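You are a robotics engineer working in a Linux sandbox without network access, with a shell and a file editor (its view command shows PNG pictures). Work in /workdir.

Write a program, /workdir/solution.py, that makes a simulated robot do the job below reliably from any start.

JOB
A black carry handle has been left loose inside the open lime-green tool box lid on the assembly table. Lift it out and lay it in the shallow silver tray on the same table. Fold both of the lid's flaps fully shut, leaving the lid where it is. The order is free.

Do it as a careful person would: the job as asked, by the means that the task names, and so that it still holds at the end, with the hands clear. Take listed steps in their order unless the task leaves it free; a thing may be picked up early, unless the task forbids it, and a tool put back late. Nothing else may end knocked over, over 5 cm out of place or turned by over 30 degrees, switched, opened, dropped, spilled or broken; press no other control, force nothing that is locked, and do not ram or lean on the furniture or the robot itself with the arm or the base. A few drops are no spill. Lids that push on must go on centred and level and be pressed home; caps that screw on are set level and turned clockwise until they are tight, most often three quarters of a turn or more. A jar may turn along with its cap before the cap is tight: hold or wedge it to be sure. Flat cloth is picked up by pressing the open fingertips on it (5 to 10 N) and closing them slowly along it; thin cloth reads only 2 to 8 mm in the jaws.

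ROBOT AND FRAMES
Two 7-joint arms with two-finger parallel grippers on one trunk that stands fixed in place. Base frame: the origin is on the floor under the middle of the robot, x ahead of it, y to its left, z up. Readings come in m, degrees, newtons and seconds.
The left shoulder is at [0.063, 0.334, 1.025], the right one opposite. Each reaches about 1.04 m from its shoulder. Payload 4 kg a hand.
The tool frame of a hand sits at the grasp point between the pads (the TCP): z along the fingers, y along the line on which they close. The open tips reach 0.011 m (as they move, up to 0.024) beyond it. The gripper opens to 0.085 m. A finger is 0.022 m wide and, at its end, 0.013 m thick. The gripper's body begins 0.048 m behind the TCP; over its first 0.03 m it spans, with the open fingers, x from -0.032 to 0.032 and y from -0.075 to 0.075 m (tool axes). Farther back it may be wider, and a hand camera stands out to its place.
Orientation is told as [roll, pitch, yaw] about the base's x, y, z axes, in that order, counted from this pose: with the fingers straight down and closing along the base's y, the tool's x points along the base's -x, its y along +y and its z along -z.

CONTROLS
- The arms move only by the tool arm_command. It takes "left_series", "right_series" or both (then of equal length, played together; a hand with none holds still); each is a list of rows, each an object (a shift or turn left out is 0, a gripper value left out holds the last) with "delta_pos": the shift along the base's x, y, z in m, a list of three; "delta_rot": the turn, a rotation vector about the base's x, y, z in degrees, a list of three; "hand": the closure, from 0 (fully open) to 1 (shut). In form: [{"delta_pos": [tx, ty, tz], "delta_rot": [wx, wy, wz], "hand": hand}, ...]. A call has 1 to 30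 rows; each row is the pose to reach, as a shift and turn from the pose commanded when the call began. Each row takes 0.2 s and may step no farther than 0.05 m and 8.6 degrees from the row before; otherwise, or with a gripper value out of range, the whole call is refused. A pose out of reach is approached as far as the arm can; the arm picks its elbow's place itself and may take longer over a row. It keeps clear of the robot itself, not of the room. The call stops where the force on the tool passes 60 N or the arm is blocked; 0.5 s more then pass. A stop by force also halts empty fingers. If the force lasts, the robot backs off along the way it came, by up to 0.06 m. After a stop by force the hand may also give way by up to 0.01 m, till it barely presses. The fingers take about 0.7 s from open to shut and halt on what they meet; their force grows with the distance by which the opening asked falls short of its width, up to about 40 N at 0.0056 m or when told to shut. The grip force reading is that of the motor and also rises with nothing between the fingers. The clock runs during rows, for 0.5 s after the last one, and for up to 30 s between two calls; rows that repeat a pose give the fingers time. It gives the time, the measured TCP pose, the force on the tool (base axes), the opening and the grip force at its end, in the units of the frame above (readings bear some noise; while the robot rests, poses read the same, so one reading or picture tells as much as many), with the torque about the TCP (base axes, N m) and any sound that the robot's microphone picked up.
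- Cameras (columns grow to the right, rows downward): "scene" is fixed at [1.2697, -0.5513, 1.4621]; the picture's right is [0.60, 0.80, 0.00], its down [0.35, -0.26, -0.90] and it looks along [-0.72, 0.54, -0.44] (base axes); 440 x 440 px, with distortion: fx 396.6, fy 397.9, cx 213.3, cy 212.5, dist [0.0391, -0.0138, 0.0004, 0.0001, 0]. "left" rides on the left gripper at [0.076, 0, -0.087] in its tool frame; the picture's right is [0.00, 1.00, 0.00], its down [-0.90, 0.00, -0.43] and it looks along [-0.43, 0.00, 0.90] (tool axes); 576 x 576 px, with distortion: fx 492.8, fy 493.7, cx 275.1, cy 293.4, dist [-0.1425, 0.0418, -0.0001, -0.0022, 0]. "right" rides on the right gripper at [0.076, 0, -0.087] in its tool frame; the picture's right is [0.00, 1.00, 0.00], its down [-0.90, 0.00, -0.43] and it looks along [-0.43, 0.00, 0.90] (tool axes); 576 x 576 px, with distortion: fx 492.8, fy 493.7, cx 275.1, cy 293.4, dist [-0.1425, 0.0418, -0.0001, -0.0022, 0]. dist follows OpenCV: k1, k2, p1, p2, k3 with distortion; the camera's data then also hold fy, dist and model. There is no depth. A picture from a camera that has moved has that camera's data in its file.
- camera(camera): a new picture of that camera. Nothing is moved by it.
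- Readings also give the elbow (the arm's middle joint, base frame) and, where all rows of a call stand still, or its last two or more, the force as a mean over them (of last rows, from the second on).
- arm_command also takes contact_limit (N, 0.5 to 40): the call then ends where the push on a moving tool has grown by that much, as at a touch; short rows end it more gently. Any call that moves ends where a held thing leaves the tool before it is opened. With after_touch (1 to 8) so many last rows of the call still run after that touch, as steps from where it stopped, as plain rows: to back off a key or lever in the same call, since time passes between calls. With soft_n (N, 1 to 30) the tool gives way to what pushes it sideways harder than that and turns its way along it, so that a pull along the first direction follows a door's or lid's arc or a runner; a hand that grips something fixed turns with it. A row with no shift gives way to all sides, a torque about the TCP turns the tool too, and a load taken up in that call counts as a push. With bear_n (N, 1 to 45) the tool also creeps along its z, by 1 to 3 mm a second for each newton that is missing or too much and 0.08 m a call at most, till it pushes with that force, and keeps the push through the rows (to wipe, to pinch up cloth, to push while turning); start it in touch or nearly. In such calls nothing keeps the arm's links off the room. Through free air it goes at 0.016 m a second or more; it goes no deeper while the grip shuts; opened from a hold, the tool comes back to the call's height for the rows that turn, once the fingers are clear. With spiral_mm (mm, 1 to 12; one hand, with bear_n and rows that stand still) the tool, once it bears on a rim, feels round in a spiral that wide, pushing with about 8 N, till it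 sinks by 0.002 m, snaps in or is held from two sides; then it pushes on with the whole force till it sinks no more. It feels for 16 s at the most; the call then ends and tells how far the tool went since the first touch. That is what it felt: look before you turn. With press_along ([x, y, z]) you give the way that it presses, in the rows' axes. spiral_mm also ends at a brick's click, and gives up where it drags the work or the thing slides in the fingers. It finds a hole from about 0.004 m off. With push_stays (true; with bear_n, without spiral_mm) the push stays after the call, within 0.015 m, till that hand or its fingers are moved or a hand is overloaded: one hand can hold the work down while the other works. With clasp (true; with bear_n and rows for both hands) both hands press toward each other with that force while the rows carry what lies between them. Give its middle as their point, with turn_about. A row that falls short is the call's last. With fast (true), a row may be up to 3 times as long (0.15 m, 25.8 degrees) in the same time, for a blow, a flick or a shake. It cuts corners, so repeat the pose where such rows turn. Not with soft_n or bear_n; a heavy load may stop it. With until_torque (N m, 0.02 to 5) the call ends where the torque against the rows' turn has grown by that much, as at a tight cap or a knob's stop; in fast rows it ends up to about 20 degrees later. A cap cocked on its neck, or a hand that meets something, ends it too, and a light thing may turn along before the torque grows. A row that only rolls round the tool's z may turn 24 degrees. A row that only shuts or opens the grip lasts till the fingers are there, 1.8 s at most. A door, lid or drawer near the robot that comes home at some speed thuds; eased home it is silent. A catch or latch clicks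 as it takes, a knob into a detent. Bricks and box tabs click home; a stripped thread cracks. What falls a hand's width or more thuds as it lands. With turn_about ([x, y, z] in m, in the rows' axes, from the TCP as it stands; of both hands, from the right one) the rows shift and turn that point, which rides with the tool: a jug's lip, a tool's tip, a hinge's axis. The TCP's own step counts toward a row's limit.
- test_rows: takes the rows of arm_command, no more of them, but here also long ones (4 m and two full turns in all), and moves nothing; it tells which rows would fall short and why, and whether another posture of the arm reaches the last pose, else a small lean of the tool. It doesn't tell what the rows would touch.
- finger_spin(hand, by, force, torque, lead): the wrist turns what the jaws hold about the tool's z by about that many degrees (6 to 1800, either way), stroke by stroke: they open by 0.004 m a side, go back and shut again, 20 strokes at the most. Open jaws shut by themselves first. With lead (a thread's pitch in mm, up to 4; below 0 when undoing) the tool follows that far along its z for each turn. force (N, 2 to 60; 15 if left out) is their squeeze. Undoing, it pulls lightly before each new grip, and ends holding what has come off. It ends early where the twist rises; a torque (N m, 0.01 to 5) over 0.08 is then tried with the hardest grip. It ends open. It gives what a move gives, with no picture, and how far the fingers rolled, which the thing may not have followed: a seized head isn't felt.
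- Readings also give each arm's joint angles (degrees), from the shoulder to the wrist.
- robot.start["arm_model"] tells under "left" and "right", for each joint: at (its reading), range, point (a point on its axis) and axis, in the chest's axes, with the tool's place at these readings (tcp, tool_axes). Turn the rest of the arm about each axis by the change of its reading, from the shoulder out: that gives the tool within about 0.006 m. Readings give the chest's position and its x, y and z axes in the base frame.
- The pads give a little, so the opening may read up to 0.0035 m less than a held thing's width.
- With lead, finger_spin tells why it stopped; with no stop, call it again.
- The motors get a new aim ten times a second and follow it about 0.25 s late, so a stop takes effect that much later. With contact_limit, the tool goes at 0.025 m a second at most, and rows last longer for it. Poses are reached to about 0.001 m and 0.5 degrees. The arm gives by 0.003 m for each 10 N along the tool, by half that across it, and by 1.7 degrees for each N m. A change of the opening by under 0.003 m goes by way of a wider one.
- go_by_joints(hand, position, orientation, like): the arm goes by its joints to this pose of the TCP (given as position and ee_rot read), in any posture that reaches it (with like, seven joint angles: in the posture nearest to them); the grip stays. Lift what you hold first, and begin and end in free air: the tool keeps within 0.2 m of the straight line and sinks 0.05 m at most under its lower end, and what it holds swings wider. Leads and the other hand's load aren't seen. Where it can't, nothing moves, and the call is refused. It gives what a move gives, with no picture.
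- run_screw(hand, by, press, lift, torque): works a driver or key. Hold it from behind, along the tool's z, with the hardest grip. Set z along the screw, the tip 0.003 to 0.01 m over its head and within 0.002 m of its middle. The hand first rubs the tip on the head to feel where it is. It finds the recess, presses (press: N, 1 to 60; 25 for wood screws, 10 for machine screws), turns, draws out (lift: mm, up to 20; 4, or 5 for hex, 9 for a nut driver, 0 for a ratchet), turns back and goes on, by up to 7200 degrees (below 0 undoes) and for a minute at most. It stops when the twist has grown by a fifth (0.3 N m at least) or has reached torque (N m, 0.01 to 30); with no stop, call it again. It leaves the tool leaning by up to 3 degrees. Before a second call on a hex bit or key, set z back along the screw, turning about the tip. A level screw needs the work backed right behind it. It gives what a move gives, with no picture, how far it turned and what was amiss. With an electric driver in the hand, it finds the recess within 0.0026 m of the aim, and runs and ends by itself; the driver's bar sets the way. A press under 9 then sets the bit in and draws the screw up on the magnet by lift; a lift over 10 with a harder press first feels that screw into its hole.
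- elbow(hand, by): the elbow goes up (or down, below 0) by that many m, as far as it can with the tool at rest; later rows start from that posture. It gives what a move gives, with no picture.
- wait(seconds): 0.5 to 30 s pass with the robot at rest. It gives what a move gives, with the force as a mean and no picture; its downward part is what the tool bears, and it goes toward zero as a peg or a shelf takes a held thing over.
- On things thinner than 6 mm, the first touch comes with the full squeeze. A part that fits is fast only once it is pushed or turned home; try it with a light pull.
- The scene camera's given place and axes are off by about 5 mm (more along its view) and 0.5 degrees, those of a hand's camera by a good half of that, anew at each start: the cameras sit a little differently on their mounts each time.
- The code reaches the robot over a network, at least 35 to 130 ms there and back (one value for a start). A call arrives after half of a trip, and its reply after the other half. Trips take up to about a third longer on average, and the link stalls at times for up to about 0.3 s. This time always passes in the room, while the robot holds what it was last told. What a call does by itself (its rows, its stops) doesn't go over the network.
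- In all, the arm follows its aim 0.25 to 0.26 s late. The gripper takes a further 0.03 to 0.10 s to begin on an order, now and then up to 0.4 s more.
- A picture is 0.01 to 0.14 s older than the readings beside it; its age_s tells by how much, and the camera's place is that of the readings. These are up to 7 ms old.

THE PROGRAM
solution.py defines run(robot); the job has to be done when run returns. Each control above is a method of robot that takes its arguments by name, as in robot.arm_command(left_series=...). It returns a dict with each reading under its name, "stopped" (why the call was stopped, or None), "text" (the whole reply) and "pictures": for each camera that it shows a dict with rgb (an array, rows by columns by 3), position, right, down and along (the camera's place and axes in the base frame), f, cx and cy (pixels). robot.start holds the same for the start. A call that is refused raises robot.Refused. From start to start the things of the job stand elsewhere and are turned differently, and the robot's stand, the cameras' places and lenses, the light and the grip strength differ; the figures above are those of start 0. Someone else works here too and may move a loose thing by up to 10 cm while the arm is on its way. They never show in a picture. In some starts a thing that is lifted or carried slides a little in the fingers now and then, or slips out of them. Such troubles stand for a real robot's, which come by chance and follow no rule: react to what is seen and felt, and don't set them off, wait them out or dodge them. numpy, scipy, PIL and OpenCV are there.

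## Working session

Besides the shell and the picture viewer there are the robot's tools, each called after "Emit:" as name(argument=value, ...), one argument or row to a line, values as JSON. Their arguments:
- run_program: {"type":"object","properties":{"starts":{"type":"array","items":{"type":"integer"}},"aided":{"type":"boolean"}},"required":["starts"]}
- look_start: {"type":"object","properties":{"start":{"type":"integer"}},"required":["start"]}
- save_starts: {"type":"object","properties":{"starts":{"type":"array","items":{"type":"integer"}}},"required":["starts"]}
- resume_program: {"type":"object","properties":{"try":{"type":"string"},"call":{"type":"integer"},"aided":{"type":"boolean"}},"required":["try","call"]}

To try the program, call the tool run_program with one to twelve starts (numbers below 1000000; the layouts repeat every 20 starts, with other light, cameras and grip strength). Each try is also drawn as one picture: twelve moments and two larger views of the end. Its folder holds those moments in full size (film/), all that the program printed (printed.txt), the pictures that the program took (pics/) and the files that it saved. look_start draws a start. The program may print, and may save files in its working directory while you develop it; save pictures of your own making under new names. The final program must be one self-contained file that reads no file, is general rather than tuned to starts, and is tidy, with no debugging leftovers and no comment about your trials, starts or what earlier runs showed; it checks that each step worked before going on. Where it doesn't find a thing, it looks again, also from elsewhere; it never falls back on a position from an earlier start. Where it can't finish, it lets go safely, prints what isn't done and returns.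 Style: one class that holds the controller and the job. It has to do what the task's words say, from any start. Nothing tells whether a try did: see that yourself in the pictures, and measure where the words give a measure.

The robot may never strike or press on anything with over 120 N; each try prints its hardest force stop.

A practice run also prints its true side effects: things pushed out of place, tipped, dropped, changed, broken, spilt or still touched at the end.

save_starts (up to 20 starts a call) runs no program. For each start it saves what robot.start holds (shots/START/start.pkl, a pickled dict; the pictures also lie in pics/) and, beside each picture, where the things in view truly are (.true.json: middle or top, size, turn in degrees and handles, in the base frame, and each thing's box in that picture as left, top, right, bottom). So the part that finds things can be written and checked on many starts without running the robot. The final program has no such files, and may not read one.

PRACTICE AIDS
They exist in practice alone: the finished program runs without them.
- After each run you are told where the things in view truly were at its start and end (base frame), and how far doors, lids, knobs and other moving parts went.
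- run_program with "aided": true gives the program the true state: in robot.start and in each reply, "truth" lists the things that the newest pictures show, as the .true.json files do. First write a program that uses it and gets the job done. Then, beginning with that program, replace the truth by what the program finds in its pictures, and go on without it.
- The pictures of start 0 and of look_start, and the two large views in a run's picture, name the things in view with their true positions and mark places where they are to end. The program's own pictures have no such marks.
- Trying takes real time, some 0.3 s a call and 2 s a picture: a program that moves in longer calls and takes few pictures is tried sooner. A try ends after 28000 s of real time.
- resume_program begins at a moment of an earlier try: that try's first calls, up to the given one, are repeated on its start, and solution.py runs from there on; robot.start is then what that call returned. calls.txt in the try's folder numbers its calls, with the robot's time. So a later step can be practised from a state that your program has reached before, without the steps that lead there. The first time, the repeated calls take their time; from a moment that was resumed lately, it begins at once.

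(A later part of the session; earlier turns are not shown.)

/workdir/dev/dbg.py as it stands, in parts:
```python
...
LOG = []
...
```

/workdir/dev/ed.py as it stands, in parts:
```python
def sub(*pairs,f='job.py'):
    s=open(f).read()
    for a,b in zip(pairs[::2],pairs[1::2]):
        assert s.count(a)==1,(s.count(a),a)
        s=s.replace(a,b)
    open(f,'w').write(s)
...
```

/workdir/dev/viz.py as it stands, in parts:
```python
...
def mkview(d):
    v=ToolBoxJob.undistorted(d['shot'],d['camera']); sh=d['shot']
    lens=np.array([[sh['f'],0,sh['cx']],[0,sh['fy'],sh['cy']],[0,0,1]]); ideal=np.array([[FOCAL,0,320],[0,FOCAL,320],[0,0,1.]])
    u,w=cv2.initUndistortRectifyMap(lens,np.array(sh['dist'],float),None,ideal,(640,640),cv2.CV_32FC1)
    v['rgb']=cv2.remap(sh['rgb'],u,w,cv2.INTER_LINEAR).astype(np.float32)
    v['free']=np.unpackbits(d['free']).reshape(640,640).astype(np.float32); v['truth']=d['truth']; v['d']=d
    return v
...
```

```bash
cd /workdir; sed -n 700,980p dev/job.py
```

```text
            self.station = self.lid = self.guess_lid(self.picture('right'))
            if self.lid is not None:
                self.find_lid()
                self.station = self.lid
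                return
        raise RuntimeError('the lid is not to be seen')

    def find_lid(self):
        """Measures the lid's pose and the angles of its flaps."""
        for distance in (0.38, 0.44, 0.34):
            targets = placed(self.lid, [(0.06, 0, HINGE_Z), (-0.13, 0, HINGE_Z)])
            views = [view for view in (self.look_at('right', target, distance) for target in targets) if view]
            values, quality = self.fit_lid(views) if views else (None, 0)
            if quality > 0.4:
                self.lid = frame((values[0], values[1], 0), turn(Z, values[2]))
                self.flaps = {1: values[3], -1: values[4]}
                return
        raise RuntimeError('the lid could not be measured')

    def fit_lid(self, views):
        """The lid's x, y, yaw and flap angles by its outline, y refined by the dividers in sight; and the quality."""
        fits = [fit_outline(views, 'lime', lid_parts, (*self.lid[:2, 3], heading(self.lid), *angles),
                            (0.02, 0.02, 3, *(8 if angle else 0.1 for angle in angles)), (30, 20, 14, 10, 6, 4, 3))
                for angles in itertools.product((0, 90), repeat=2)]
        values, quality = max(fits, key=lambda fit: fit[1] - 0.001 * np.abs(fit[0][3:] - list(self.flaps.values())).sum())
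        dividers = np.array([DIVIDER_Y, -DIVIDER_Y])[values[3:] > 45]
        if not len(dividers):
            return values, quality
        shifts = np.arange(-0.008, 0.0081, 0.0005)
        flank, shift, divider, along = grid((0, -0.0035, 0.0035), shifts, dividers, np.arange(-0.17, 0.171, 0.005))
        points = placed(frame((values[0], values[1], DIVIDER_TOP), turn(Z, values[2])), np.c_[along, divider + shift + flank, 0 * along])
        reds = np.concatenate([sample(view['red'], project(view, points.reshape(3 * len(shifts), -1, 3))) for view in views], axis=1)
        top, *flanks = reds.reshape(3, len(shifts), -1)
        values[1] += shifts[np.argmax((top - np.maximum(*flanks)).clip(-0.3, 0.3).mean(axis=1))]
        return fit_outline(views, 'lime', lid_parts, values, (0.02, 0.00002, 3, *np.where(values[3:] > 45, 8, 0.1)), (6, 4, 3))

    @staticmethod
    def guess_lid(view):
        """The pose at which the open lid best covers the largest lime patch, or None."""
        patches = cv2.findContours(np.uint8((view['lime'] > 0.5) * view['free']), cv2.RETR_EXTERNAL, cv2.CHAIN_APPROX_SIMPLE)[0]
        patch = max(patches, key=cv2.contourArea, default=None)
        if patch is None or cv2.contourArea(patch) < 15000:
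            return None
        lime = cv2.fillConvexPoly(np.zeros_like(view['free']), cv2.convexHull(patch), 1)
        middle = on_plane(view, np.argwhere(lime).mean(axis=0)[::-1], HINGE_Z)

        def mismatch(values):
            return (np.abs(silhouette(view, lid_parts((*values, 90, 90))) - lime) * view['free']).sum()

        shifts = np.transpose(grid(np.arange(-0.2, 0.21, 0.025), np.arange(-0.1, 0.11, 0.025), 0))
        simplex = min(np.r_[middle[:2], 0] + shifts, key=mismatch) + np.vstack([np.zeros(3), np.diag([0.02, 0.02, 5])])
        x, y, yaw = minimize(mismatch, simplex[0], method='Nelder-Mead', options={'initial_simplex': simplex, 'maxfev': 150}).x
        return frame((x, y, 0), turn(Z, yaw))

    def find_tray(self):
        spots = list(placed(self.station, [spot + (TABLE_TOP,) for spot in TRAY_SEARCH]))
        if not any(self.track_tray(spot) for spot in ([] if self.tray is None else [self.tray[:3, 3]]) + spots):
            raise RuntimeError('the tray is not to be seen')

    def track_tray(self, target):
        """Looks at a point, and then at the tray, until a view finds the tray where the one before did."""
        distance = 0.5 if self.tray is None else 0.4
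        known = self.tray
        for _ in range(3):
            view = self.look_at('left', target, distance)
            tray = view and self.spot_tray(view)
            if tray is None:
                return False
            if known is not None and np.linalg.norm(tray[:3, 3] - known[:3, 3]) < 0.012:
                self.tray = tray
                return True
            known, target, distance = tray, tray[:3, 3], distance - 0.04
        return False

    def spot_tray(self, view):
        """The tray's pose by the thin dark line of its rim, or None."""
        length, width = TRAY_HALF
        strips = [(x * length, y * width, 0.065, 0.004) for x in (-0.62, 0, 0.62) for y in (-1, 1)]
        strips += [(x * length, y * width, 0.004, 0.045) for x in (-1, 1) for y in (-0.45, 0.45)]

        def score(means):
            return np.sqrt(np.nan_to_num(means, nan=0.04).clip(0)).mean(axis=0) ** 2

        _, rough = scan(view, view['lines'], TRAY_RIM - 0.004, strips, score, 0.003, range(0, 180, 3))[0]
        yaws = heading(rough) + np.arange(-3, 4)
        value, tray = scan(view, view['lines'], TRAY_RIM - 0.004, strips, score, 0.0015, yaws)[0]
        return frame((*tray[:2, 3], TRAY_FLOOR), tray[:3, :3]) if value > 0.15 else None

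    def find_handle(self, expected):
        """The handle's pose from two views, looking first where it is expected and then all over the station."""
        spots = placed(self.station, [spot + (1.1,) for spot in HANDLE_SEARCH])
        spots[:, 2] = [self.floor_under(spot) + 0.02 for spot in spots]
        for target in [expected, expected] + sorted(spots, key=lambda spot: np.linalg.norm(spot - expected)):
            first = self.look_at(self.nearer_hand(target), target, 0.32)
            for guess in self.spot_handle(first) if first else []:
                middle, across = guess[:3, 3], unit(np.cross(Z, guess[:3, 0]))
                second = self.look_at(self.nearer_hand(middle), middle, 0.28, 0.55 * across)
                handle, quality = self.fit_any_way_up([first, second], guess @ frame(BAR_MIDDLE)) if second else (None, 0)
                if quality > 0.5 and self.ends_on_edges([first, second], handle) > 0.3:
                    return handle
        raise RuntimeError('the handle is not to be seen')

    def spot_handle(self, view):
        """The likeliest poses of the handle in one view: dark bars of its size whose outline fits."""
        strips = [(x, 0, 0.05, 0.008) for x in (-0.05, 0, 0.05)] + [(0, y, 0.09, 0.008) for y in (-0.025, 0.025)]
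        strips += [(x, 0, 0.016, 0.016) for x in (-0.108, 0.108)]

        def score(means):
            bar = np.fmin.reduce(means[:3]) + 0 * means[1]
            contrasts = np.nan_to_num(bar - means[3:], nan=0.3).clip(-1, 1)
            return contrasts[:2].min(axis=0) + 0.5 * contrasts.sum(axis=0) + 0 * bar

        found = sum((scan(view, view['dark'], height, strips, score, 0.003, range(0, 180, 6)) for height in (0.885, 0.98, 1.05)), [])
        bars = []
        for value, bar in sorted(found, key=lambda item: -item[0]):
            pixel = project(view, bar[:3, 3])
            new = all(np.linalg.norm(pixel - project(view, other[:3, 3])) > 60 for other in bars)
            if value > 0.7 and len(bars) < 4 and new and -0.01 < bar[2, 3] - self.floor_under(bar[:3, 3] + 0.08 * Z) < 0.07:
                bars.append(bar)
        fits = sorted((self.fit_any_way_up([view], bar) for bar in bars), key=lambda result: -result[1])
        return [handle for handle, quality in fits[:2] if quality > 0.4]

    def fit_handle(self, views, guess, spread, reaches):
        def pose(values):
            return frame(guess[:3, 3] + values[:3], turn(values[3:]) @ guess[:3, :3])

        values, quality = fit_outline(views, 'dark', lambda values: [placed(p, part) for p in [pose(values)] for part in HANDLE_PARTS],
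                                      np.zeros(6), spread, reaches, self.obstacles(0))
        return pose(values), quality

    def fit_any_way_up(self, views, bar):
        """The best fit of the handle round a guess of its bar; lying flat counts as likelier than leaning or floating."""
        def rated(guess, flat):
            spread = (0.02, 0.02, 0.0002, 0.3, 0.3, 15) if flat else (0.02, 0.02, 0.03, 20, 20, 15)
            handle, quality = self.fit_handle(views, guess, spread, (24, 16, 10, 6, 4, 3))
            if not flat:
                afloat = least_gap(solids(handle[None], HANDLE_BOXES), self.obstacles(0), 0.05)[0]
                quality *= 0.55 + 0.15 * len(views) * np.exp(-(afloat * len(views) / 0.02) ** 2)
            return handle, quality * self.share_in_sight(views, handle) ** 0.5, flat

        floor = frame(self.floor_under(bar[:3, 3]) * Z, turn(Z, heading(bar)))
        fits = [rated(bar @ frame(axes=turn(X, roll)) @ frame(-BAR_MIDDLE), False) for roll in range(0, 360, 90 // len(views))]
        for roll in range(0, 360, 90):
            lying = resting(floor, roll)
            middle = placed(lying, [BAR_MIDDLE])[0]
            fits.append(rated(frame(on_plane(views[0], project(views[0], bar[:3, 3]), middle[2]) - middle) @ lying, True))
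        best, _, flat = max(fits, key=lambda fit: fit[1])
        fits += [rated(best @ frame(shift * X), flat) for shift in (-0.018, 0.018)]
        return max(fits, key=lambda fit: fit[1])[:2]

    def share_in_sight(self, views, handle):
        points = placed(handle, BAR_MIDDLE + np.outer(np.linspace(-0.08, 0.08, 9), X))
        return np.mean([sample(view['free'], project(view, points[None])) * ~hidden(view['camera'][:3, 3], points, self.obstacles(0))
                        for view in views])

    def ends_on_edges(self, views, handle):
        """How much of the outline of the handle's ends lies on edges; a mere dark strip has no such ends."""
        parts, on_edge, facing = [placed(handle, part) for part in HANDLE_PARTS], [], []
        for view in views:
            weights, normals = outline(view, parts, self.obstacles(0))
            pixels, moved = (project(view, weights @ np.vstack(parts) + shift * handle[:3, 0]) for shift in (0, 0.001))
            miss, strength = edge_offsets(view['dark'], pixels, normals, 3)
            on_edge.extend(np.clip(strength / 0.1 - 1, 0, 1) * np.exp(-(miss / 2) ** 2))
            facing.extend(((moved - pixels) * normals).sum(axis=1) ** 2 + 1e-9)
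        return np.average(on_edge, weights=facing)

    def confirm_handle(self, hand, handle):
        """The handle's pose in a new close view, or None if it seems to have moved, unless that was just disproved."""
        if same_place(self.doubted, handle):
            return handle
        seen, quality = self.fit_handle([self.picture(hand)], handle, (0.003, 0.003, 0.0003, 0.2, 0.2, 1.5), (24, 16, 12, 8, 8))
        moved = np.linalg.norm(placed(seen, HANDLE_POINTS) - placed(handle, HANDLE_POINTS), axis=1).max()
        if quality > 0.4 and moved < 0.005:
            return seen
        self.doubted = handle
        return None

    def in_tray(self, handle):
        points = placed(np.linalg.inv(self.tray) @ handle, HANDLE_POINTS)
        return (np.abs(points[:, :2]) < TRAY_HALF).all() and abs(points[:, 2].min()) < 0.006 and abs(handle[2, 0]) < 0.04

    # Planning

    def obstacles(self, play=LID_PLAY):
        """Everything that stands still, as solids; the station is widened by the lid's play in its nest."""
        station = np.array(STATION_BOXES + mirrored(STATION_BOXES_EITHER_SIDE)) + (-play, play, 0, 0, 0, 0)
        groups = [solids(self.station, station), solids(self.lid, LID_BOXES + mirrored(LID_BOXES_EITHER_SIDE))]
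        groups += [solids(self.lid @ flap_frame(side, angle), FLAP_BOXES) for side, angle in self.flaps.items()]
        if self.tray is not None:
            (x, y), rim = TRAY_HALF, TRAY_RIM - TRAY_FLOOR
            groups.append(solids(self.tray, [(-x, x, -y, y, -0.004, 0), (-x - 0.002, 0.003 - x, -y, y, 0, rim),
                                             (x - 0.003, x + 0.002, -y, y, 0, rim)] + mirrored([(-x, x, y - 0.003, y + 0.002, 0, rim)])))
        return joined(groups)

    def floor_under(self, point):
        """The height of the highest surface straight below a point."""
        poses, halves = self.obstacles(0)
        local = placed(np.linalg.inv(poses), [point])[:, 0]
        below = (np.abs(local[:, :2]) < halves[:, :2]).all(axis=1) & (local[:, 2] > halves[:, 2]) & (poses[:, 2, 2] > 0.99)
        return np.max((poses[:, 2, 3] + halves[:, 2])[below], initial=0)

    def clearance(self, tools, openings, far, hold=None):
        groups = [solids(tools, gripper_boxes(openings))]
        if hold is not None:
            groups.append(solids(tools @ hold, HANDLE_BOXES))
        return least_gap(joined(groups), self.obstacles(), far)

    def nearer_hand(self, point):
        return 'left' if placed(np.linalg.inv(self.station), [point])[0, 1] > 0.19 else 'right'

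    def plan_transfer(self, handle):
        """The best grasp and place: the tray if a hand reaches both, or else the handover place."""
        plans, handover = [], placed(self.station, [HANDOVER_SPOTS[0] + (TABLE_TOP,)])[0]
        handover_cost = 15 if np.linalg.norm(handle[:3, 3] - handover) > 0.05 else 45
        for hand in PARKING:
            grasps, costs, openings, widths = self.plan_grasps(hand, handle)
            for to_tray in (True, False) if hand == 'left' else (False,):
                best, place, cost = self.plan_place(hand, np.linalg.inv(grasps) @ handle, costs, widths, to_tray)
                if best is not None:
                    plans.append({'hand': hand, 'handle': handle, 'grasp': grasps[best], 'opening': openings[best],
                                  'width': widths[best], 'grip_cost': costs[best], 'place': place, 'to_tray': to_tray,
                                  'cost': cost + handover_cost * (not to_tray)})
        return min(plans, key=lambda plan: plan['cost'], default=None)

    def plan_grasps(self, hand, handle, sites=GRIP_SITES, pitches=(-30, -18, -8, 0, 8, 18, 30)):
        """For each way of approach the best grasp that has room: poses, costs, openings and expected widths."""
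        options = [self.site_grasps(handle, pitches, *site) for site in sites]
        grasps, costs, openings, widths = (np.concatenate(column) for column in zip(*options))
        costs += sum(strain_cost(hand, pose) for pose in (grasps, grasps @ frame(-STANDOFF * Z), frame(0.07 * Z) @ grasps))
        for failed in self.failed_grasps:
            apart = np.linalg.norm(grasps[..., :3, 3] - failed[:3, 3], axis=-1) / 0.008
            costs += 4 * np.exp(-apart ** 2 - (angle_between(grasps[..., :3, 2], failed[:3, 2]) / 10) ** 2)
        for pose, opening in ((grasps, openings), (grasps, widths), (grasps @ frame(-0.03 * Z), openings)):
            live = np.isfinite(costs)
            costs[live] += tightness(self.clearance(pose[live], opening[live], 0.008), 0.008) / 2
        ways = np.nonzero(np.isfinite(costs).any(axis=1))[0]
        best = ways, costs[ways].argmin(axis=1)
        return grasps[best], costs[best], openings[best], widths[best]

    @staticmethod
    def site_grasps(handle, pitches, middle, section, cost, needs_back):
        """Grasps across one site of the handle, a row for each way of approach and a column for each depth and gap."""
        middle, sides = placed(handle, [middle])[0], np.array(section) @ handle[:3, :3].T
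        lengthwise, section = unit(np.cross(*sides)), np.linalg.norm(sides, axis=1)
        usable = abs(lengthwise[2]) < 0.75 and (handle[2, 2] < -0.5 or not needs_back)
        rolls, pitches, ways = (column[:, None] for column in grid(np.arange(-48, 49, 4) if usable else [], pitches, (-1, 1)))
        overlaps, choice = grid(GRIP_DEPTHS, range(5))
        gaps = np.array([(0.012, 0.012), (0.006, 0.006), (0.003, 0.006), (0.006, 0.003), (0.003, 0.003)])[choice]
        down = unit(lengthwise * lengthwise[2] - Z)
        level = np.transpose([lengthwise, np.cross(down, lengthwise), down])
        square = level @ turn(Z, 90 - 90 * ways) @ turn(X, rolls)
        across, deep = np.abs(square[..., 1] @ sides.T), np.abs(square[..., 2] @ sides.T)
        facing = (across / section).argmax(axis=-1)[..., None]
        skew = np.degrees(np.arccos(np.clip((across / section).max(axis=-1), 0, 1)))
        widths = 2 * across.sum(axis=-1) - 0.002 * np.sin(np.radians(2 * skew))
        openings = widths + gaps.sum(axis=1)
        beyond = overlaps + (np.take_along_axis(deep, facing, -1) - np.take_along_axis(deep, 1 - facing, -1))[..., 0]
        along = (beyond - 0.008 * np.abs(np.sin(np.radians(pitches)))) / np.cos(np.radians(pitches)) - fingertip(widths)
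        shift = (gaps[:, 0] - gaps[:, 1])[:, None] / 2 * Y + along[..., None] * Z
        grasps = frame(middle, square @ turn(Y, pitches)) @ frame(shift)
        costs = cost + np.interp(overlaps, GRIP_DEPTHS, DEPTH_COSTS) + np.where(needs_back & (overlaps > 0.02), np.inf, 0)
        costs = costs + (0.003 / gaps).sum(axis=1) ** 2 / 2 + (skew / 25) ** 2 + (pitches / 20) ** 2
        return grasps, costs, openings, np.broadcast_to(widths, costs.shape)

    def plan_place(self, hand, holds, hold_costs, widths, to_tray):
        """The best hold (by index), the tool pose that lays the handle down with it, and their cost."""
        if to_tray:
            spots, spot_costs = self.tray @ frame(np.outer((0, -0.016, 0.016, -0.029, 0.029), Y)), np.array([0, 2, 2, 6, 6])
        else:
            spots = self.station @ frame([spot + (TABLE_TOP,) for spot in HANDOVER_SPOTS])
            spot_costs = 30 * np.linalg.norm(spots[:, :3, 3] - spots[0, :3, 3], axis=1)
        spot, yaws, rolls, pitches = grid(range(len(spots)), (0, 180), np.arange(-180, 180, 5), (0, -8, 8) if to_tray else (0,))
        rests = resting(spots[spot] @ frame(axes=turn(Z, yaws)), rolls, pitches)
        rest_costs = spot_costs[spot] + np.minimum((((rolls + 45) % 90 - 45) / 8) ** 2, 8) + (pitches / 3) ** 2
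        releases = np.linalg.inv(holds)
        hold, rest = np.nonzero(releases[:, :3, 2] @ rests[:, 2, :3].T < -0.55)
        tools = rests[rest] @ releases[hold]

        def extra_cost(chosen):
            places, opening = tools[chosen], widths[hold[chosen]] + 0.016
            poses = (frame(0.014 * Z) @ places, frame(0.034 * Z) @ places, places @ frame(-0.035 * Z))
```

```bash
cd /workdir; sed -n 980,1230p dev/job.py; cat dev/dbg.py; cat dev/mk.sh; cat lg
```

```text
            poses = (frame(0.014 * Z) @ places, frame(0.034 * Z) @ places, places @ frame(-0.035 * Z))
            gaps = np.min([self.clearance(pose, opening, 0.02) for pose in poses], axis=0)
            return (tightness(self.clearance(places, opening, 0.006), 0.006) + tightness(gaps - 0.003, 0.017)
                    + np.max([strain_cost(hand, pose) for pose in poses[1:]], axis=0))

        best, cost = cheapest(hold_costs[hold] + rest_costs[rest] + strain_cost(hand, tools), extra_cost, 500)
        return (None, None, cost) if best is None else (hold[best], tools[best], cost)

    def better_places(self, hand, handle, grip_cost):
        """The level shifts of the handle that are open and make it clearly easier to grip, and the cost of each place."""
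        def place_cost(pose):
            overhead = frame(pose[:3, 3] + 0.04 * Z, turn(Z, heading(pose)) @ CAMERA_OUTWARD)
            depth_under_cover = -self.clearance(overhead[None], 0.0, 0.0)[0]
            return self.plan_grasps(hand, pose, GRIP_SITES[:1], (0,))[1].min(initial=30) + 200 * depth_under_cover

        shifts, middle = SHIFTS @ turn(Z, heading(handle)).T, handle[:3, 3]
        shifts = shifts[[abs(self.floor_under(middle + shift) - self.floor_under(middle)) < 0.035 for shift in shifts]]
        for share in (0.25, 0.5, 0.75, 1):
            moved = solids(frame(share * shifts + 0.01 * Z) @ handle, HANDLE_BOXES)
            shifts = shifts[least_gap(moved, self.obstacles(0), 0.0) > -0.002]
        costs = np.array([place_cost(frame(shift) @ handle) + 15 * np.linalg.norm(shift) for shift in shifts])
        better = costs < min(grip_cost, place_cost(handle)) - 2.5
        return shifts[better], costs[better]

    def plan_tow(self, hand, handle, shifts, shift_costs):
        """The best grasp and shift for drawing the handle along, or None."""
        grasps, costs, openings, widths = self.plan_grasps(hand, handle)
        grasp, shift = grid(np.arange(len(grasps)), np.arange(len(shifts)))

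        def extra_cost(chosen):
            poses = [frame(share * shifts[shift[chosen]] + 0.006 * Z) @ grasps[grasp[chosen]] for share in (0.25, 0.5, 0.75, 1)]
            poses.append(poses[-1] @ frame(-0.035 * Z))
            gaps = np.min([self.clearance(pose, widths[grasp[chosen]] + 0.004, 0.008) for pose in poses], axis=0)
            return tightness(gaps, 0.008) + strain_cost(hand, poses[-1])

        best, _ = cheapest(costs[grasp] + shift_costs[shift], extra_cost, 500)
        return None if best is None else {'hand': hand, 'handle': handle, 'grasp': grasps[grasp[best]], 'shift': shifts[shift[best]],
                                          'opening': openings[grasp[best]], 'width': widths[grasp[best]]}

    def plan_drag(self, hand, handle, shifts, shift_costs):
        """Tool poses that draw the handle sideways, or None. They zigzag, since a straight pull would tip it."""
        spots = np.array([spot for spot, low, high in DRAG_SITES if low <= np.clip(handle[2, 2], -1, 1) <= high])
        sideways = (np.abs(shifts @ handle[:3, 0]) < 0.001) & (np.linalg.norm(shifts, axis=1) < 0.04)
        options = grid(np.nonzero(sideways)[0], range(len(spots)), (0, 0.3, 0.6, 0.85), (-0.02, 0.02), (0, 90, 180, 270),
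                       range(-10, 56, 5), (0, 1 / 6), range(-36, 37, 9))
        half_height, half_width = np.abs(handle[2, 1:3]) @ [(0.0132, 0.0075), (0.0075, 0.0132)]

        def walk(step, ways, sites, insets, strokes, yaws, leans, rightings, pitches):
            """The tool poses at a step, and how far the handle has moved by then."""
            level = turn(Z, np.degrees(np.arctan2(shifts[ways, 1], shifts[ways, 0])) + 90)
            moves = step % 2 * strokes[:, None] * level[:, :, 0] + step / 4 * shifts[ways]
            contacts = placed(handle, spots[sites]) + half_height * Z - half_width * insets[:, None] * level[:, :, 1]
            axes = level @ turn(X, leans * (1 - step * rightings)) @ turn(Y, pitches) @ turn(Z, yaws) @ CAMERA_OUTWARD
            down = -axes[:, 2]
            lowest = np.clip(down / 0.3, -1, 1) * (0.006, 0.009, fingertip(0) - 0.005) + 0.005 * down
            return frame(contacts + moves, axes) @ frame(-lowest), moves

        def extra_cost(chosen):
            totals = np.zeros(len(chosen))
            for step in range(5):
                live = np.isfinite(totals)
                tools, moves = walk(step, *(option[chosen[live]] for option in options))
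                gaps = self.clearance(tools, 0.0, 0.006)
                if step:
                    moved = solids(frame(moves + 0.01 * Z) @ handle, HANDLE_BOXES)
                    gaps = np.minimum(gaps, least_gap(moved, self.obstacles(0), 0.004) + 0.002)
                totals[live] += tightness(gaps, 0.006) + strain_cost(hand, tools @ frame(-0.03 * Z))
                if np.isinf(totals).all():
                    break
            return totals

        ways, sites, insets, _, _, leans, _, pitches = options
        costs = shift_costs[ways] + 50 * np.abs(spots[sites, 0]) + 3 * insets ** 2 + (np.abs(leans) + np.abs(pitches)) / 10
        best, _ = cheapest(costs + strain_cost(hand, walk(0, *options)[0]), extra_cost, 1000)
        return None if best is None else np.array([walk(step, *(option[[best]] for option in options))[0][0] for step in range(5)])

    def plan_route(self, hand, goal):
        """Tool coordinates along a way to the goal, or None. Failing a plain one, it leads past the parking place."""
        ends, parking = [self.tool(hand), goal], tool_at(PARKING[hand])
        route = self.plain_route(hand, np.array(ends))
        if route is None:
            out, back = (self.plain_route(hand, np.array([end, parking])) or self.way_out(hand, end) for end in ends)
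            route = out and back and out + back[::-1]
        return route and line_through(route, 0.01)[0]

    def way_out(self, hand, pose):
        """The corners of a way from a hemmed-in pose to the parking place, or None, found by a tree of random moves."""
        opening, hold, root = self.opening(hand), self.held[hand], coordinates(pose)
        first_gap, most_strain = self.clearance(pose[None], opening, 0.01, hold)[0], max(strain(hand, pose), 0) + 0.03
        scale, random = np.repeat([1, 250], 3), np.random.default_rng(0)

        def free(points):
            """Whether tool coordinates have room, the more the farther they are from the start."""
            wanted = np.minimum(first_gap - 0.002 + 0.15 * np.linalg.norm((points - root) / scale, axis=1), 0.008)
            tools = tool_at(points)
            return (self.clearance(tools, opening, 0.01, hold) > wanted) & (strain(hand, tools) < most_strain)

        def in_sight(start, end):
            return free(line_through([start, end], 0.005)[0]).all()

        paths = [[root]]
        for _ in range(120):
            tips = np.array([path[-1] for path in paths])
            crowding = np.exp(-cdist(tips / scale, tips / scale, 'sqeuclidean') / 0.04 ** 2).sum(axis=1)
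            odds = np.exp(40 * (tips[:, 2] - root[2])) / crowding ** 2
            parents = random.choice(len(paths), 24, p=odds / odds.sum())
            moves = scale * unit(random.normal(size=(24, 1, 6)) ** 3) * np.arange(0, 0.07, 0.005)[:, None]
            points = tips[parents, None] + moves
            steps = free(points.reshape(-1, 6)).reshape(24, -1).cumprod(axis=1).sum(axis=1) - 1
            paths += [paths[parent] + [line[step]] for parent, line, step in zip(parents, points, steps) if step > 1]
            rest = max(paths[-24:], key=lambda path: path[-1][2]) + [PARKING[hand]]
            if in_sight(*rest[-2:]):
                route = [rest.pop(0)]
                while rest:
                    skip = next((k for k in range(len(rest) - 1, 0, -1) if in_sight(route[-1], rest[k])), 0)
                    route, rest = route + [rest[skip]], rest[skip + 1:]
                return route
        return None

    def plain_route(self, hand, ends):
        """The corners of a short and roomy way between two poses, or None: straight, or else up, over and down."""
        opening, hold = self.opening(hand), self.held[hand]
        wanted = 0.03 if hold is None else 0.04
        end_gaps = self.clearance(ends, opening, wanted, hold)
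        least = min(end_gaps.min() - 0.003, 0.004)
        most_strain = max(strain(hand, ends).max(), 0) + 0.03

        @functools.cache
        def leg_cost(start, end):
            if start == end:
                return 0
            tools = tool_at(line_through([start, end], 0.01)[0])
            if strain(hand, tools).max() > most_strain:
                return np.inf
            gaps = self.clearance(tools, opening, wanted, hold)
            return 0.06 * ((1 - gaps[1:] / wanted) ** 2).sum() if gaps.min() > least else np.inf

        def cruise_cost(chosen):
            route, total = routes[chosen[0]], 0
            for index in (1, 3, 2):
                total += leg_cost(*route[index:index + 2]) if np.isfinite(total) else 0
            return np.array([total])

        def climbs(pose, gap, height, back, pitch):
            point = coordinates(pose)
            rise = max(height - point[2], 0)
            for way in (np.r_[Z, 0, 0, 0], np.r_[pose[:3, 2] / pose[2, 2], 0, 0, 0]):
                top = point + way * rise - (back, 0, 0, 0, max(point[4] - pitch, 0), 0)
                yield [tuple(point), tuple(point + way * min(rise, 0.06 if gap < 0.006 else 0.015)), tuple(top)]

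        routes = [[tuple(coordinates(pose)) for pose in ends for _ in range(3)]]
        for cruise in itertools.product(np.arange(0.96, 1.3, 0.04), (0, 0.06, 0.12), (90, -22)):
            routes += [up + down[::-1] for up, down in itertools.product(*(climbs(*end, *cruise) for end in zip(ends, end_gaps)))]
        costs = [line_through(route, 1)[1] + leg_cost(*route[:2]) + leg_cost(*route[4:]) for route in routes]
        best, _ = cheapest(np.array(costs), cruise_cost, 1)
        return None if best is None else routes[best]

    # Moving

    def call(self, control, **arguments):
        reply = getattr(self.robot, control)(**arguments)
        self.state.update(reply)
        return reply

    def tool(self, hand):
        turned = Rotation.from_euler('xyz', self.state[f'{hand}_ee_rot'], degrees=True).as_matrix()
        return frame(self.state[f'{hand}_position'], turned @ FINGERS_DOWN)

    def opening(self, hand):
        return float(np.clip(self.state[f'{hand}_grip_width'], 0, FULL_OPEN))

    def holding(self, hand):
        if self.opening(hand) < 0.008:
            self.held[hand] = None
        return self.held[hand] is not None

    def set_opening(self, hand, width):
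        if abs(width - self.opening(hand)) > 0.001:
            self.call('arm_command', **{f'{hand}_series': [{'hand': float(np.clip(1 - width / FULL_OPEN, 0, 1))}]})
        return self.opening(hand)

    def take_posture(self, hand):
        """Parks the arm by its joints, with the elbow up."""
        parking = tool_at(PARKING[hand])
        turned = Rotation.from_matrix(parking[:3, :3] @ FINGERS_DOWN).as_euler('xyz', degrees=True)
        try:
            self.call('go_by_joints', hand=hand, position=parking[:3, 3].tolist(), orientation=turned.tolist(), like=ELBOW_UP)
        except self.robot.Refused:
            self.slide(hand, parking, step=0.03)
        self.cramped.discard(hand)

    def take_turn(self, hand):
        """Parks the other hand, so that this one has the room to itself."""
        for other, parking in PARKING.items():
            if other != hand and np.linalg.norm(self.tool(other)[:3, 3] - parking[:3]) > 0.02:
                self.travel(other, tool_at(parking))

    def follow(self, hand, poses, guard=None, openings=None):
        """Runs through the poses, ending at a touch of guard newtons; tells whether it got to the last one."""
        for start in range(0, len(poses), 30):
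            now, rows = self.tool(hand), []
            for index, pose in enumerate(poses[start:start + 30], start):
                rows.append({'delta_pos': (pose[:3, 3] - now[:3, 3]).tolist(),
                             'delta_rot': Rotation.from_matrix(pose[:3, :3] @ now[:3, :3].T).as_rotvec(degrees=True).tolist()})
                if openings is not None:
                    rows[-1]['hand'] = float(1 - openings[index] / FULL_OPEN)
            reply = self.call('arm_command', **{f'{hand}_series': rows}, **({'contact_limit': guard} if guard else {}))
            if reply['stopped']:
                return False
            miss = np.linalg.inv(self.tool(hand)) @ pose
            if np.linalg.norm(miss[:3, 3]) > 0.008 or Rotation.from_matrix(miss[:3, :3]).magnitude() > np.radians(4):
                self.cramped.add(hand)
                return False
        return True

    def slide(self, hand, goal, guard=None, step=0.008):
        """Goes straight to a pose."""
        return self.follow(hand, tool_at(line_through([coordinates(self.tool(hand)), coordinates(goal)], step)[0][1:]), guard)

    def travel(self, hand, goal):
        """Goes to a pose and tells whether it arrived. An arm that has fallen short first gets a fresh posture."""
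        for _ in range(2):
            if hand in self.cramped and self.go_round(hand, tool_at(PARKING[hand])):
                self.take_posture(hand)
            arrived = self.go_round(hand, goal)
            if arrived or hand not in self.cramped:
                break
        return arrived

    def go_round(self, hand, goal):
        """Goes round the obstacles to a pose, slowly and by feel where it is narrow; tells whether it arrived."""
        route = self.plan_route(hand, goal)
        if route is None:
            return False
        poses, loaded = tool_at(route), self.held[hand] is not None
        gaps = self.clearance(poses, self.opening(hand), 0.04, self.held[hand])
        narrow = np.convolve(gaps < 0.012, np.ones(5), 'full')[2:-2] > 0
        for is_narrow, stretch in itertools.groupby(range(1, len(poses)), key=lambda index: narrow[index]):
            stretch = list(stretch)
            stride = 1 if is_narrow else 2 if gaps[stretch].min() < 0.02 else 3
            if not self.follow(hand, poses[stretch[::-stride][::-1]], 7 if is_narrow else None):
                return False
        return self.holding(hand) == loaded


def run(robot):
    ToolBoxJob(robot).run()

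# ---------------------------------------------------------------- development harness
import pickle, time, functools
VERBOSE = True
LOG = []
def fmt(job, v, tool=True):
    if isinstance(v, np.ndarray) and v.shape == (4, 4):
        L = np.eye(4) if job.station is None else job.station
        w = np.linalg.inv(L) @ v
        if w[2, 2] < -0.5 and tool: return 'T' + str(np.round(w[:3, 3], 3).tolist() + np.round(coordinates(w)[3:]).astype(int).tolist())
        return 'P' + str(np.round(w[:3, 3], 4).tolist() + np.round(Rotation.from_matrix(w[:3, :3]).as_euler('xyz', degrees=True), 1).tolist())
    if isinstance(v, np.ndarray): return str(np.round(v, 3).tolist()) if v.size < 8 else 'arr'
    if isinstance(v, dict): return 'view%d' % v['n'] if 'n' in v else '{' + ' '.join(f'{k}={fmt(job, x)}' for k, x in v.items() if k != 'handle') + '}'
    if isinstance(v, (list, tuple)): return '(' + ','.join(fmt(job, x, tool) for x in v) + ')'
    if isinstance(v, float): return '%.3f' % v
    return str(v)
class Dev(ToolBoxJob):
    truth = {}; views = []; calls = 0
    def call(self, control, **a):
        r = super().call(control, **a); Dev.calls += 1
        for t in r.get('truth') or []: self.truth[t['name']] = t
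        heard = [l for l in r['text'].split('\n') if 'heard' in l or 'out of reach' in l]
        if r.get('stopped') or heard:
            h = 'left' if 'left_series' in a else 'right'
            LOG.append(f"   #{Dev.calls} t={r['t']} {h} stop={str(r.get('stopped')).split('): ')[-1][:22]} {heard} {fmt(self, self.tool(h))} F={r[h + '_ft_force']}")
        return r
    def shoot(self, hand):
        self.last = super().shoot(hand); return self.last
    def picture(self, hand):
        v = super().picture(hand); v['n'] = len(self.views)
        self.views.append(dict(shot=self.last, camera=v['camera'], free=np.packbits(v['free'] > 0.5), truth=dict(self.truth), lid=self.lid, tray=self.tray, flaps=dict(self.flaps), tool=self.tool(hand), hand=hand, opening=self.opening(hand)))
        return v
    def tr(self, name):
        t = self.truth.get(name)
        if not t: return ''
        p = np.array(t.get('centre', t.get('top'))); p = placed(np.linalg.inv(self.station), [p])[0]
        return f" TRUE {p.round(4).tolist()} yaw {t['yaw']} tilt {t.get('tilt')}"
def traced(name):
    f = getattr(ToolBoxJob, name)
    def g(self, *a, **k):
        t = time.process_time(); r = f(self, *a, **k)
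        extra = ''
        if name == 'fit_any_way_up':
            if len(a[0]) == 1: return r
            self.q = r[1]
            if r[1] > 0.5: return r
        if name in ('find_handle', 'confirm_handle'): extra = f'q={self.q:.2f}' + self.tr('carry handle')
        if name == 'find_tray': extra = fmt(self, self.tray) + self.tr('weighing tray')
        if name == 'find_lid':
            extra = f"{self.lid[:2, 3].round(4)} {np.degrees(self.lid[1, 0]):.2f} {fmt(self, list(self.flaps.values()))}"
            l, q = self.truth.get('left flap of lid number one'), self.truth.get('right flap of lid number one')
            if l and q: extra += f" TRUE {(np.array(l['pivot']) + q['pivot'])[:2] / 2} {l['now']} {q['now']}"
        if name == 'way_out': LOG.append(f'way_out {r and len(r)}'); return r
        if name == 'take_posture' and Dev.calls < 6: return r
        if name == 'travel' and r: return r
        if name == 'look_at' and r: return r
        args = fmt(self, a) if name in ('travel', 'look_at', 'set_opening', 'spot_handle', 'flap_is_shut') else ''
        if name == 'set_opening' and a[1] > 0: return r
        LOG.append(f"#{Dev.calls} v{len(self.views)} {name}{args} -> {fmt(self, r, 'handle' not in name and 'fit' not in name)} {extra} [{time.process_time() - t:.0f}s]")
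        return r
    setattr(Dev, name, g)
for _n in 'find_lid find_tray find_handle spot_handle confirm_handle plan_transfer pick deliver travel look_at set_opening flap_is_shut drag_clear drag_gains take_posture way_out track_tray fit_any_way_up'.split(): traced(_n)
_fit = ToolBoxJob.fit_handle
def _fh(self, views, guess, spread, reaches):
    r = _fit(self, views, guess, spread, reaches)
    self.q = r[1]
    return r
Dev.fit_handle = _fh
def run(robot):
    job = Dev(robot)
    try:
        job.run()
    finally:
        LOG.append(f"end t={job.state['t']} calls={Dev.calls} undone={list(job.undone)} cpu={time.process_time():.0f}")
        open('log.txt', 'w').write('\n'.join(LOG) + '\n'); pickle.dump(job.views, open('views.pkl', 'wb'))
#!/bin/sh
cd /workdir/dev; cat job.py dbg.py $@ > ../solution.py; python3 -m py_compile ../solution.py
#!/bin/sh
grep -v "spot_handle\|set_opening\|track_tray.*True\|pick -> True\|^   #1 t\|confirm_handle -> P\|flap_is_shut.*True\|T\[-0.03.,.*0.05.,.*1.01.,.*0,.*-10,.*0\]" runs/$1_start$2/log.txt | sed 's/, /,/g; s/-0\.0,/0,/g; s/opening=/o=/; s/width=/w=/; s/ \[[0-9]s\]//; s/the force on the tool  \[\]/F/; s/ -> None / /' | cut -c1-190
```

```bash
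cd /workdir/dev; cat viz.py; cat ctx.py; cat fake.py; cat t43.py; cat ed.py; ls ../runs | tail -20; df -h /workdir | tail -1
```

```text
from job import *
def draw(view,feature,parts,screens=None,scale=2,crop=True,size=None):
    im=np.uint8(np.clip(view['rgb'][...,::-1],0,255)).copy(); im=np.uint8(im*(0.6+0.4*view['free'][...,None]))
    im=cv2.resize(im,None,fx=scale,fy=scale,interpolation=cv2.INTER_CUBIC)
    w,n=outline(view,parts,screens); px=project(view,w@np.vstack(parts))
    if len(px):
      m,pk=edge_offsets(view[feature],px,n,3)
      for p,a,b in zip(px,m,pk):
        cv2.circle(im,tuple(np.int32(((p+.5)*scale-.5)*16)),18,(255,0,255) if b>.15 and abs(a)<1.5 else (0,0,255) if b>.15 else (255,100,0),-1,cv2.LINE_AA,4)
    if crop:
        q=project(view,np.vstack(parts)).clip(0,639)*scale; c=(q.min(0)+q.max(0))/2; h=int(max(q.max(0)-q.min(0))/2+20)
        im=cv2.getRectSubPix(im,(2*h,2*h),tuple(map(float,c)))
    return cv2.resize(im,(size,size),interpolation=cv2.INTER_AREA) if size else im
def hp(H): return [placed(H,p) for p in HANDLE_PARTS]
def tile(ims,cols,name='../v/a.png'):
    ims=list(ims)
    while len(ims)%cols: ims.append(ims[0]*0)
    cv2.imwrite(name,np.vstack([np.hstack(ims[i:i+cols]) for i in range(0,len(ims),cols)]))
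import pickle,glob
class _R: start=pickle.load(open('../shots/0/start.pkl','rb'))
_c={}
def views(run,s='*'):
    f=glob.glob(f'../runs/{run:03d}_start{s}/views.pkl')[0]
    if f not in _c: _c[f]=pickle.load(open(f,'rb'))
    return _c[f]
def mkview(d):
    v=ToolBoxJob.undistorted(d['shot'],d['camera']); sh=d['shot']
    lens=np.array([[sh['f'],0,sh['cx']],[0,sh['fy'],sh['cy']],[0,0,1]]); ideal=np.array([[FOCAL,0,320],[0,FOCAL,320],[0,0,1.]])
    u,w=cv2.initUndistortRectifyMap(lens,np.array(sh['dist'],float),None,ideal,(640,640),cv2.CV_32FC1)
    v['rgb']=cv2.remap(sh['rgb'],u,w,cv2.INTER_LINEAR).astype(np.float32)
    v['free']=np.unpackbits(d['free']).reshape(640,640).astype(np.float32); v['truth']=d['truth']; v['d']=d
    return v
def V(run,n,s='*'): return mkview(views(run,s)[n])
def J(v):
    j=ToolBoxJob(_R); d=v['d']; j.lid,j.tray,j.flaps=d['lid'],d['tray'],dict(d['flaps']); j.station=j.lid; return j
def eu(j,h): 
    h=np.linalg.inv(j.lid)@h
    return h[:3,3].round(4).tolist()+Rotation.from_matrix(h[:3,:3]).as_euler('xyz',degrees=True).round(1).tolist()
def wire(im,v,sol,col=(0,255,255)):
    for P,h in zip(*sol):
        c=placed(P,corners(np.ravel(np.c_[-h,h])))
        for a,b in itertools.combinations(range(8),2):
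            if bin(a^b).count('1')==1:
                pts=np.linspace(c[a],c[b],12); loc=(pts-v['camera'][:3,3])@v['camera'][:3,2]; q=project(v,pts[loc>0.05])
                if len(q)>1: cv2.polylines(im,[np.int32(q*16)],False,col,1,cv2.LINE_AA,4)
    return im
"""ctx.py run start view body.py: builds ../solution.py that resumes with the state of a logged view and runs body(job)."""
import sys,pickle,numpy as np
run,s,n=map(int,sys.argv[1:4]); vs=pickle.load(open(f'../runs/{run:03d}_start{s}/views.pkl','rb')); d=vs[n]
m={}
for v in vs: m[v['hand']]=(np.linalg.inv(v['tool'])@v['camera']).tolist()
src=open('job.py').read()+open('dbg.py').read()+open(sys.argv[4]).read()+f'''
def run(robot):
    class S: pass
    job = Dev.__new__(Dev); job.robot = robot; job.state = dict(robot.start)
    job.mounts = {{k: np.array(v) for k, v in {m}.items()}}
    job.station = job.lid = np.array({d['lid'].tolist()}); job.tray = np.array({d['tray'].tolist()}); job.flaps = {dict((k,float(v)) for k,v in d['flaps'].items())}
    job.cramped = set(); job.held = dict(left=None, right=None); job.failed_grasps = []; job.undone = dict(handle=1)
    try: body(job)
    finally:
        open('log.txt', 'w').write('\\n'.join(LOG) + '\\n'); pickle.dump(job.views, open('views.pkl', 'wb'))
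'''
open('../solution.py','w').write(src)
from job import *
import pickle,json,time,sys
def truth(s):
    T={}
    for c in ('scene','right','left'):
        for t in json.load(open(f'../shots/{s}/pics/000_{c}.true.json'))['things']: T[t['name']]=t
    return T
class R: start=pickle.load(open('../shots/0/start.pkl','rb'))
class Fake(ToolBoxJob):
    def __init__(s,n):
        s.T={h:ToolBoxJob(R).tool(h) for h in PARKING}; super().__init__(R); T=truth(n)
        c=(np.array(T['left flap of lid number one']['pivot'])+T['right flap of lid number one']['pivot'])/2
        s.station=s.lid=frame((c[0],c[1],0)); s.flaps={1:91.,-1:88.}; t=json.load(open('trays.json'))[str(n)]
        s.tray=frame((t[0]+c[0],t[1]+c[1],TRAY_FLOOR),turn(Z,float(t[2])))
        s.T={h:tool_at(p) for h,p in PARKING.items()}; s.o={h:0.085 for h in PARKING}; s.log=[]
    def tool(s,h): return s.T[h]
    def opening(s,h): return s.o[h]
    def set_opening(s,h,w): s.o[h]=w; return w
    def follow(s,h,poses,guard=None,openings=None): s.T[h]=poses[-1]; return True
    def picture(s,h): return True
    def slide(s,h,g,guard=None,step=0): s.T[h]=g; return True
    def rel(s,P): return np.round(coordinates(np.linalg.inv(s.lid)@P),3).tolist()
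    def plan_route(s,h,g):
        t=time.time(); r=super().plan_route(h,g)
        if r is None: s.log.append(f'NOROUTE({h} {s.rel(s.T[h])} {s.rel(g)})')
        else:
            gaps=s.clearance(tool_at(r),s.o[h],0.04,s.held[h]); s.log.append('%d/%d/%.0fs'%(len(r),(gaps<0.012).sum(),time.time()-t))
        return r
    def go(s,H):
        p=s.plan_transfer(H)
        if p is None: s.log.append('NOPLAN'); return
        h=p['hand']; s.log.append(f"[{h} c={p['cost']:.0f} g={p['grip_cost']:.1f} {s.rel(p['grasp'])[:3]} {np.round(s.rel(p['grasp'])[3:]).astype(int).tolist()}]"); s.take_turn(h); s.o[h]=p['opening']; s.travel(h,p['grasp']@frame(-STANDOFF*Z)); s.T[h]=p['grasp']; s.o[h]=p['width']
        s.held[h]=hold=np.linalg.inv(p['grasp'])@H
        s.ease_out(h); s.log.append('ease'+str(np.round(coordinates(s.T[h])-coordinates(p['grasp']),3).tolist())+' place'+str(s.rel(p['place'])))
        s.travel(h,s.hover(h,p['place'])); s.held[h]=None; s.T[h]=p['place']@frame(-0.035*Z); s.o[h]+=0.016
        return p['place']@hold,p['to_tray']
    def look(s,H):
        h=s.nearer_hand(H[:3,3])
        if not s.look_at(h,H[:3,3],0.32) or not s.look_at(h,H[:3,3],0.28,0.55*unit(np.cross(Z,H[:3,0]))): s.log.append('NOLOOK')
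if __name__=='__main__':
  for n in map(int,sys.argv[1:]):
    j=Fake(n); H=resting(j.lid@frame((-0.062,0.074,0.949)),0.)
    for _ in range(3):
        j.look(H); r=j.go(H)
        if not r: break
        H,done=r
        if done: j.look(H); break
    j.take_turn('right')
    for side in (1,-1): j.fold_flap(side); j.flap_is_shut=None
    print(n,j.lid[:2,3].round(2),' '.join(j.log),flush=True)
from t24 import *
import t23
def overlap(p):
    w=np.linalg.inv(p['grasp'])@p['handle']; 
    pts=placed(w,np.vstack([np.linspace(a,b,30) for part in HANDLE_PARTS for a in part for b in part])); pts=pts[np.abs(pts[:,0])<0.011]
    return fingertip(p['width'])-pts[:,2].min(), placed(np.linalg.inv(w),[(0,0,0.015)])[0,0]
def one(k):
    rng=np.random.default_rng(k); j=Fake(int(rng.integers(20))); box=eval(sys.argv[2])
    H=t23.pose(j,rng,box,float(sys.argv[3]))[0]
    j.confirm_handle=lambda h,H:H; t=time.time(); r=''
    for it in range(4):
        w=np.linalg.inv(j.lid)@H
        r+='%.3f %.3f %.3f '%tuple(w[:3,3])+str(Rotation.from_matrix(w[:3,:3]).as_euler('xyz',degrees=True).round().astype(int).tolist()[::2])
        p=j.plan_transfer(H)
        if p is None: r+=' NOPLAN'
        else: r+=' g=%.0f ov=%.3f x=%.2f'%(p['grip_cost'],*overlap(p))
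        if p is None or p['grip_cost']>float(sys.argv[4]):
            h=j.nearer_hand(H[:3,3]); t1=time.time(); S,C=j.better_places(h,H,p['grip_cost'] if p else np.inf); r+=' n=%d(%.0fs)'%(len(S),time.time()-t1)
            if not len(S): break
            w=j.plan_tow(h,H,S,C); d=None if w and len(sys.argv)<6 else j.plan_drag(h,H,S,C)
            r+=' |'+(' tow' if w else '')+(' drag' if d is not None else '')+' '
            if w: H=frame(w['shift'])@H
            elif d is not None: q=d[-1,:3,3]-d[0,:3,3]; H=frame(S[np.argmin(np.linalg.norm(S-q,axis=1))])@H
            else: r+='NOWAY'; break
        else: break
    return r+' k%d %.0fs'%(k,time.time()-t)
if __name__=='__main__':
    with Pool() as p: R=p.map(one,eval(sys.argv[1]),1)
    print('\n'.join(sorted(R,key=lambda r:(r.split()[3],float(r.split()[1])))))
def sub(*pairs,f='job.py'):
    s=open(f).read()
    for a,b in zip(pairs[::2],pairs[1::2]):
        assert s.count(a)==1,(s.count(a),a)
        s=s.replace(a,b)
    open(f,'w').write(s)
def between(a,b,new,f='job.py'):
    s=open(f).read(); assert s.count(a)==1,(s.count(a),a); i=s.index(a); k=s.index(b,i+1)
    open(f,'w').write(s[:i]+new+s[k:])
036_start0
037_start1
038_start1
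039_start13
040_start105
041_start105
042_start110
042_start111
042_start112
042_start113
042_start114
042_start12
042_start13
042_start16
043_start111
043_start114
043_start13
043_start16
043_start3
043_start8
/dev/vda        252G  3.1G   79G   4% /
```

```bash
cd /workdir/dev; cat > e46.py <<'E'
from ed import *
sub("drag_clear drag_gains", "shift_clear tow drag better_places",
    "dict(shot=self.last, camera", "dict(shot=dict(self.last, rgb=cv2.imencode('.jpg', self.last['rgb'], [cv2.IMWRITE_JPEG_QUALITY, 97])[1]), camera",
    "        if name == 'way_out':", "        if name == 'better_places': LOG.append(f'better_places n={len(r[0])} best={r[1].min(initial=99):.1f} [{time.process_time() - t:.0f}s]'); return r\n        if name == 'way_out':",
    f='dbg.py')
sub("def mkview(d):\n", "def mkview(d):\n    if d['shot']['rgb'].ndim<3: d['shot']['rgb']=cv2.imdecode(d['shot']['rgb'],1)\n", f='viz.py')
sub("job.failed_grasps = [];", "job.failed_grasps = []; job.doubted = None; job.ways_to_shift = [job.tow, job.drag]; job.lid_is_empty = False;", f='ctx.py')
sub("GRIP_SITES[:1], (0,))[1]", "GRIP_SITES[:1], (-18, 0))[1]")
E
python3 e46.py; cat t23.py | head -40; cat t24.py | head -30; time python3 t43.py "[8,17,22,27]" "(-0.09,0.02,-0.08,0.11)" 20 10
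```

```text
from fake import *
from multiprocessing import Pool
def pose(j,rng,box,yawr):
    while 1:
        x,y=rng.uniform(*box[:2]),rng.uniform(*box[2:]); roll=float(rng.choice([0,90,180,270])); yaw=rng.uniform(-yawr,yawr)
        z=j.floor_under(placed(j.lid,[(x,y,1.1)])[0])
        H=resting(j.lid@frame((x,y,z+0.0002),turn(Z,yaw)),roll)
        if least_gap(solids(H[None],HANDLE_BOXES),j.obstacles(0),0.01)[0]>-0.0001 and all(abs(j.floor_under(p+0.003*Z)-z)<0.002 for p in placed(H,[(-.07,0,0),(.07,0,0)])): return H,(x,y,z,roll,yaw)
def one(a):
    k,box,yawr=a; rng=np.random.default_rng(k); j=Fake(int(rng.integers(20))); H,d=pose(j,rng,box,yawr); j.confirm_handle=lambda h,H:H
    t=time.time(); p=j.plan_transfer(H); t=time.time()-t
    r='%.3f %.3f %.3f roll %d yaw %d: '%d
    if p is None or p['cost']>28: r+='drag=%s '%j.drag_clear(H)
    return r+('NOPLAN' if p is None else f"{p['hand']} c={p['cost']:.0f} {np.round(j.rel(p['grasp'])[3:]).astype(int).tolist()}")+' %.0fs'%t
if __name__=='__main__':
    box=eval(sys.argv[2])
    with Pool() as p: R=p.map(one,[(k,box,float(sys.argv[3])) for k in range(int(sys.argv[1]))])
    print('\n'.join(sorted(R,key=lambda r:(int(r.split()[4]),float(r.split()[1])))))
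from fake import *
from multiprocessing import Pool
def settle(j,rng,x,y,yawr):
    ob=j.obstacles(0); gap=lambda H: least_gap(solids(H,HANDLE_BOXES),ob,0.005)
    H=j.lid@frame((x,y,1.2),turn(Z,rng.uniform(-yawr,yawr))@turn(Y,rng.normal()*10)@turn(X,rng.uniform(0,360)))
    Hs=frame(np.outer(np.arange(0,0.4,0.002),-Z))@H; H=Hs[np.argmax(gap(Hs)<0)-1]; com=np.array([0,0,0.006,1])
    for it in range(int(rng.uniform(120,300))):
        k=rng.choice([1,0.3]); d=rng.normal(size=(60,3))*0.002*k; w=rng.normal(size=(60,3))*(5,1.5,1.0)*k
        C=frame(d)@H@frame(axes=turn(w)); drop=(H@com)[2]-(C@com)[:,2]
        sc=np.where(gap(C)>0,drop-0.2*np.linalg.norm(((C-H)@com)[:,:2],axis=1),-1)
        if sc.max()>0: H=C[sc.argmax()]
    return H
def one(a):
    k,box,yawr=a; rng=np.random.default_rng(k); j=Fake(int(rng.integers(20))); H=settle(j,rng,rng.uniform(*box[:2]),rng.uniform(*box[2:]),yawr); j.confirm_handle=lambda h,H:H
    t=time.time(); p=j.plan_transfer(H); t=time.time()-t; w=np.linalg.inv(j.lid)@H
    r='%.3f %.3f %.3f '%tuple(w[:3,3])+str(Rotation.from_matrix(w[:3,:3]).as_euler('xyz',degrees=True).round().astype(int).tolist())+' k%d: '%k
    if p is None or p['cost']>28: r+='drag=%s '%j.drag_clear(H)
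    return r+('NOPLAN' if p is None else f"{p['hand']} c={p['cost']:.0f} {np.round(j.rel(p['grasp'])[3:]).astype(int).tolist()}")+' %.0fs'%t
if __name__=='__main__':
    box=eval(sys.argv[2])
    with Pool() as p: R=p.map(one,[(k,box,float(sys.argv[3])) for k in range(int(sys.argv[1]))])
    print('\n'.join(sorted(R,key=lambda r:float(r.split()[1]))))
-0.062 -0.068 0.963 [-90, -4] g=17 ov=0.009 x=-0.08 n=3(2s) | tow -0.072 -0.077 0.963 [-90, -4] g=10 ov=0.013 x=0.03 n=0(3s) k8 20s
-0.023 0.033 0.995 [-90, -1] g=3 ov=0.022 x=-0.00 k22 5s
-0.058 0.099 0.970 [0, -4] NOPLAN n=9(2s) | drag -0.059 0.075 0.970 [0, -4] g=7 ov=0.024 x=-0.00 k27 11s
-0.065 -0.064 0.970 [180, -10] g=17 ov=0.048 x=-0.08 n=0(2s) k17 8s
real	0m24.953s
user	0m41.514s
sys	0m2.523s
```

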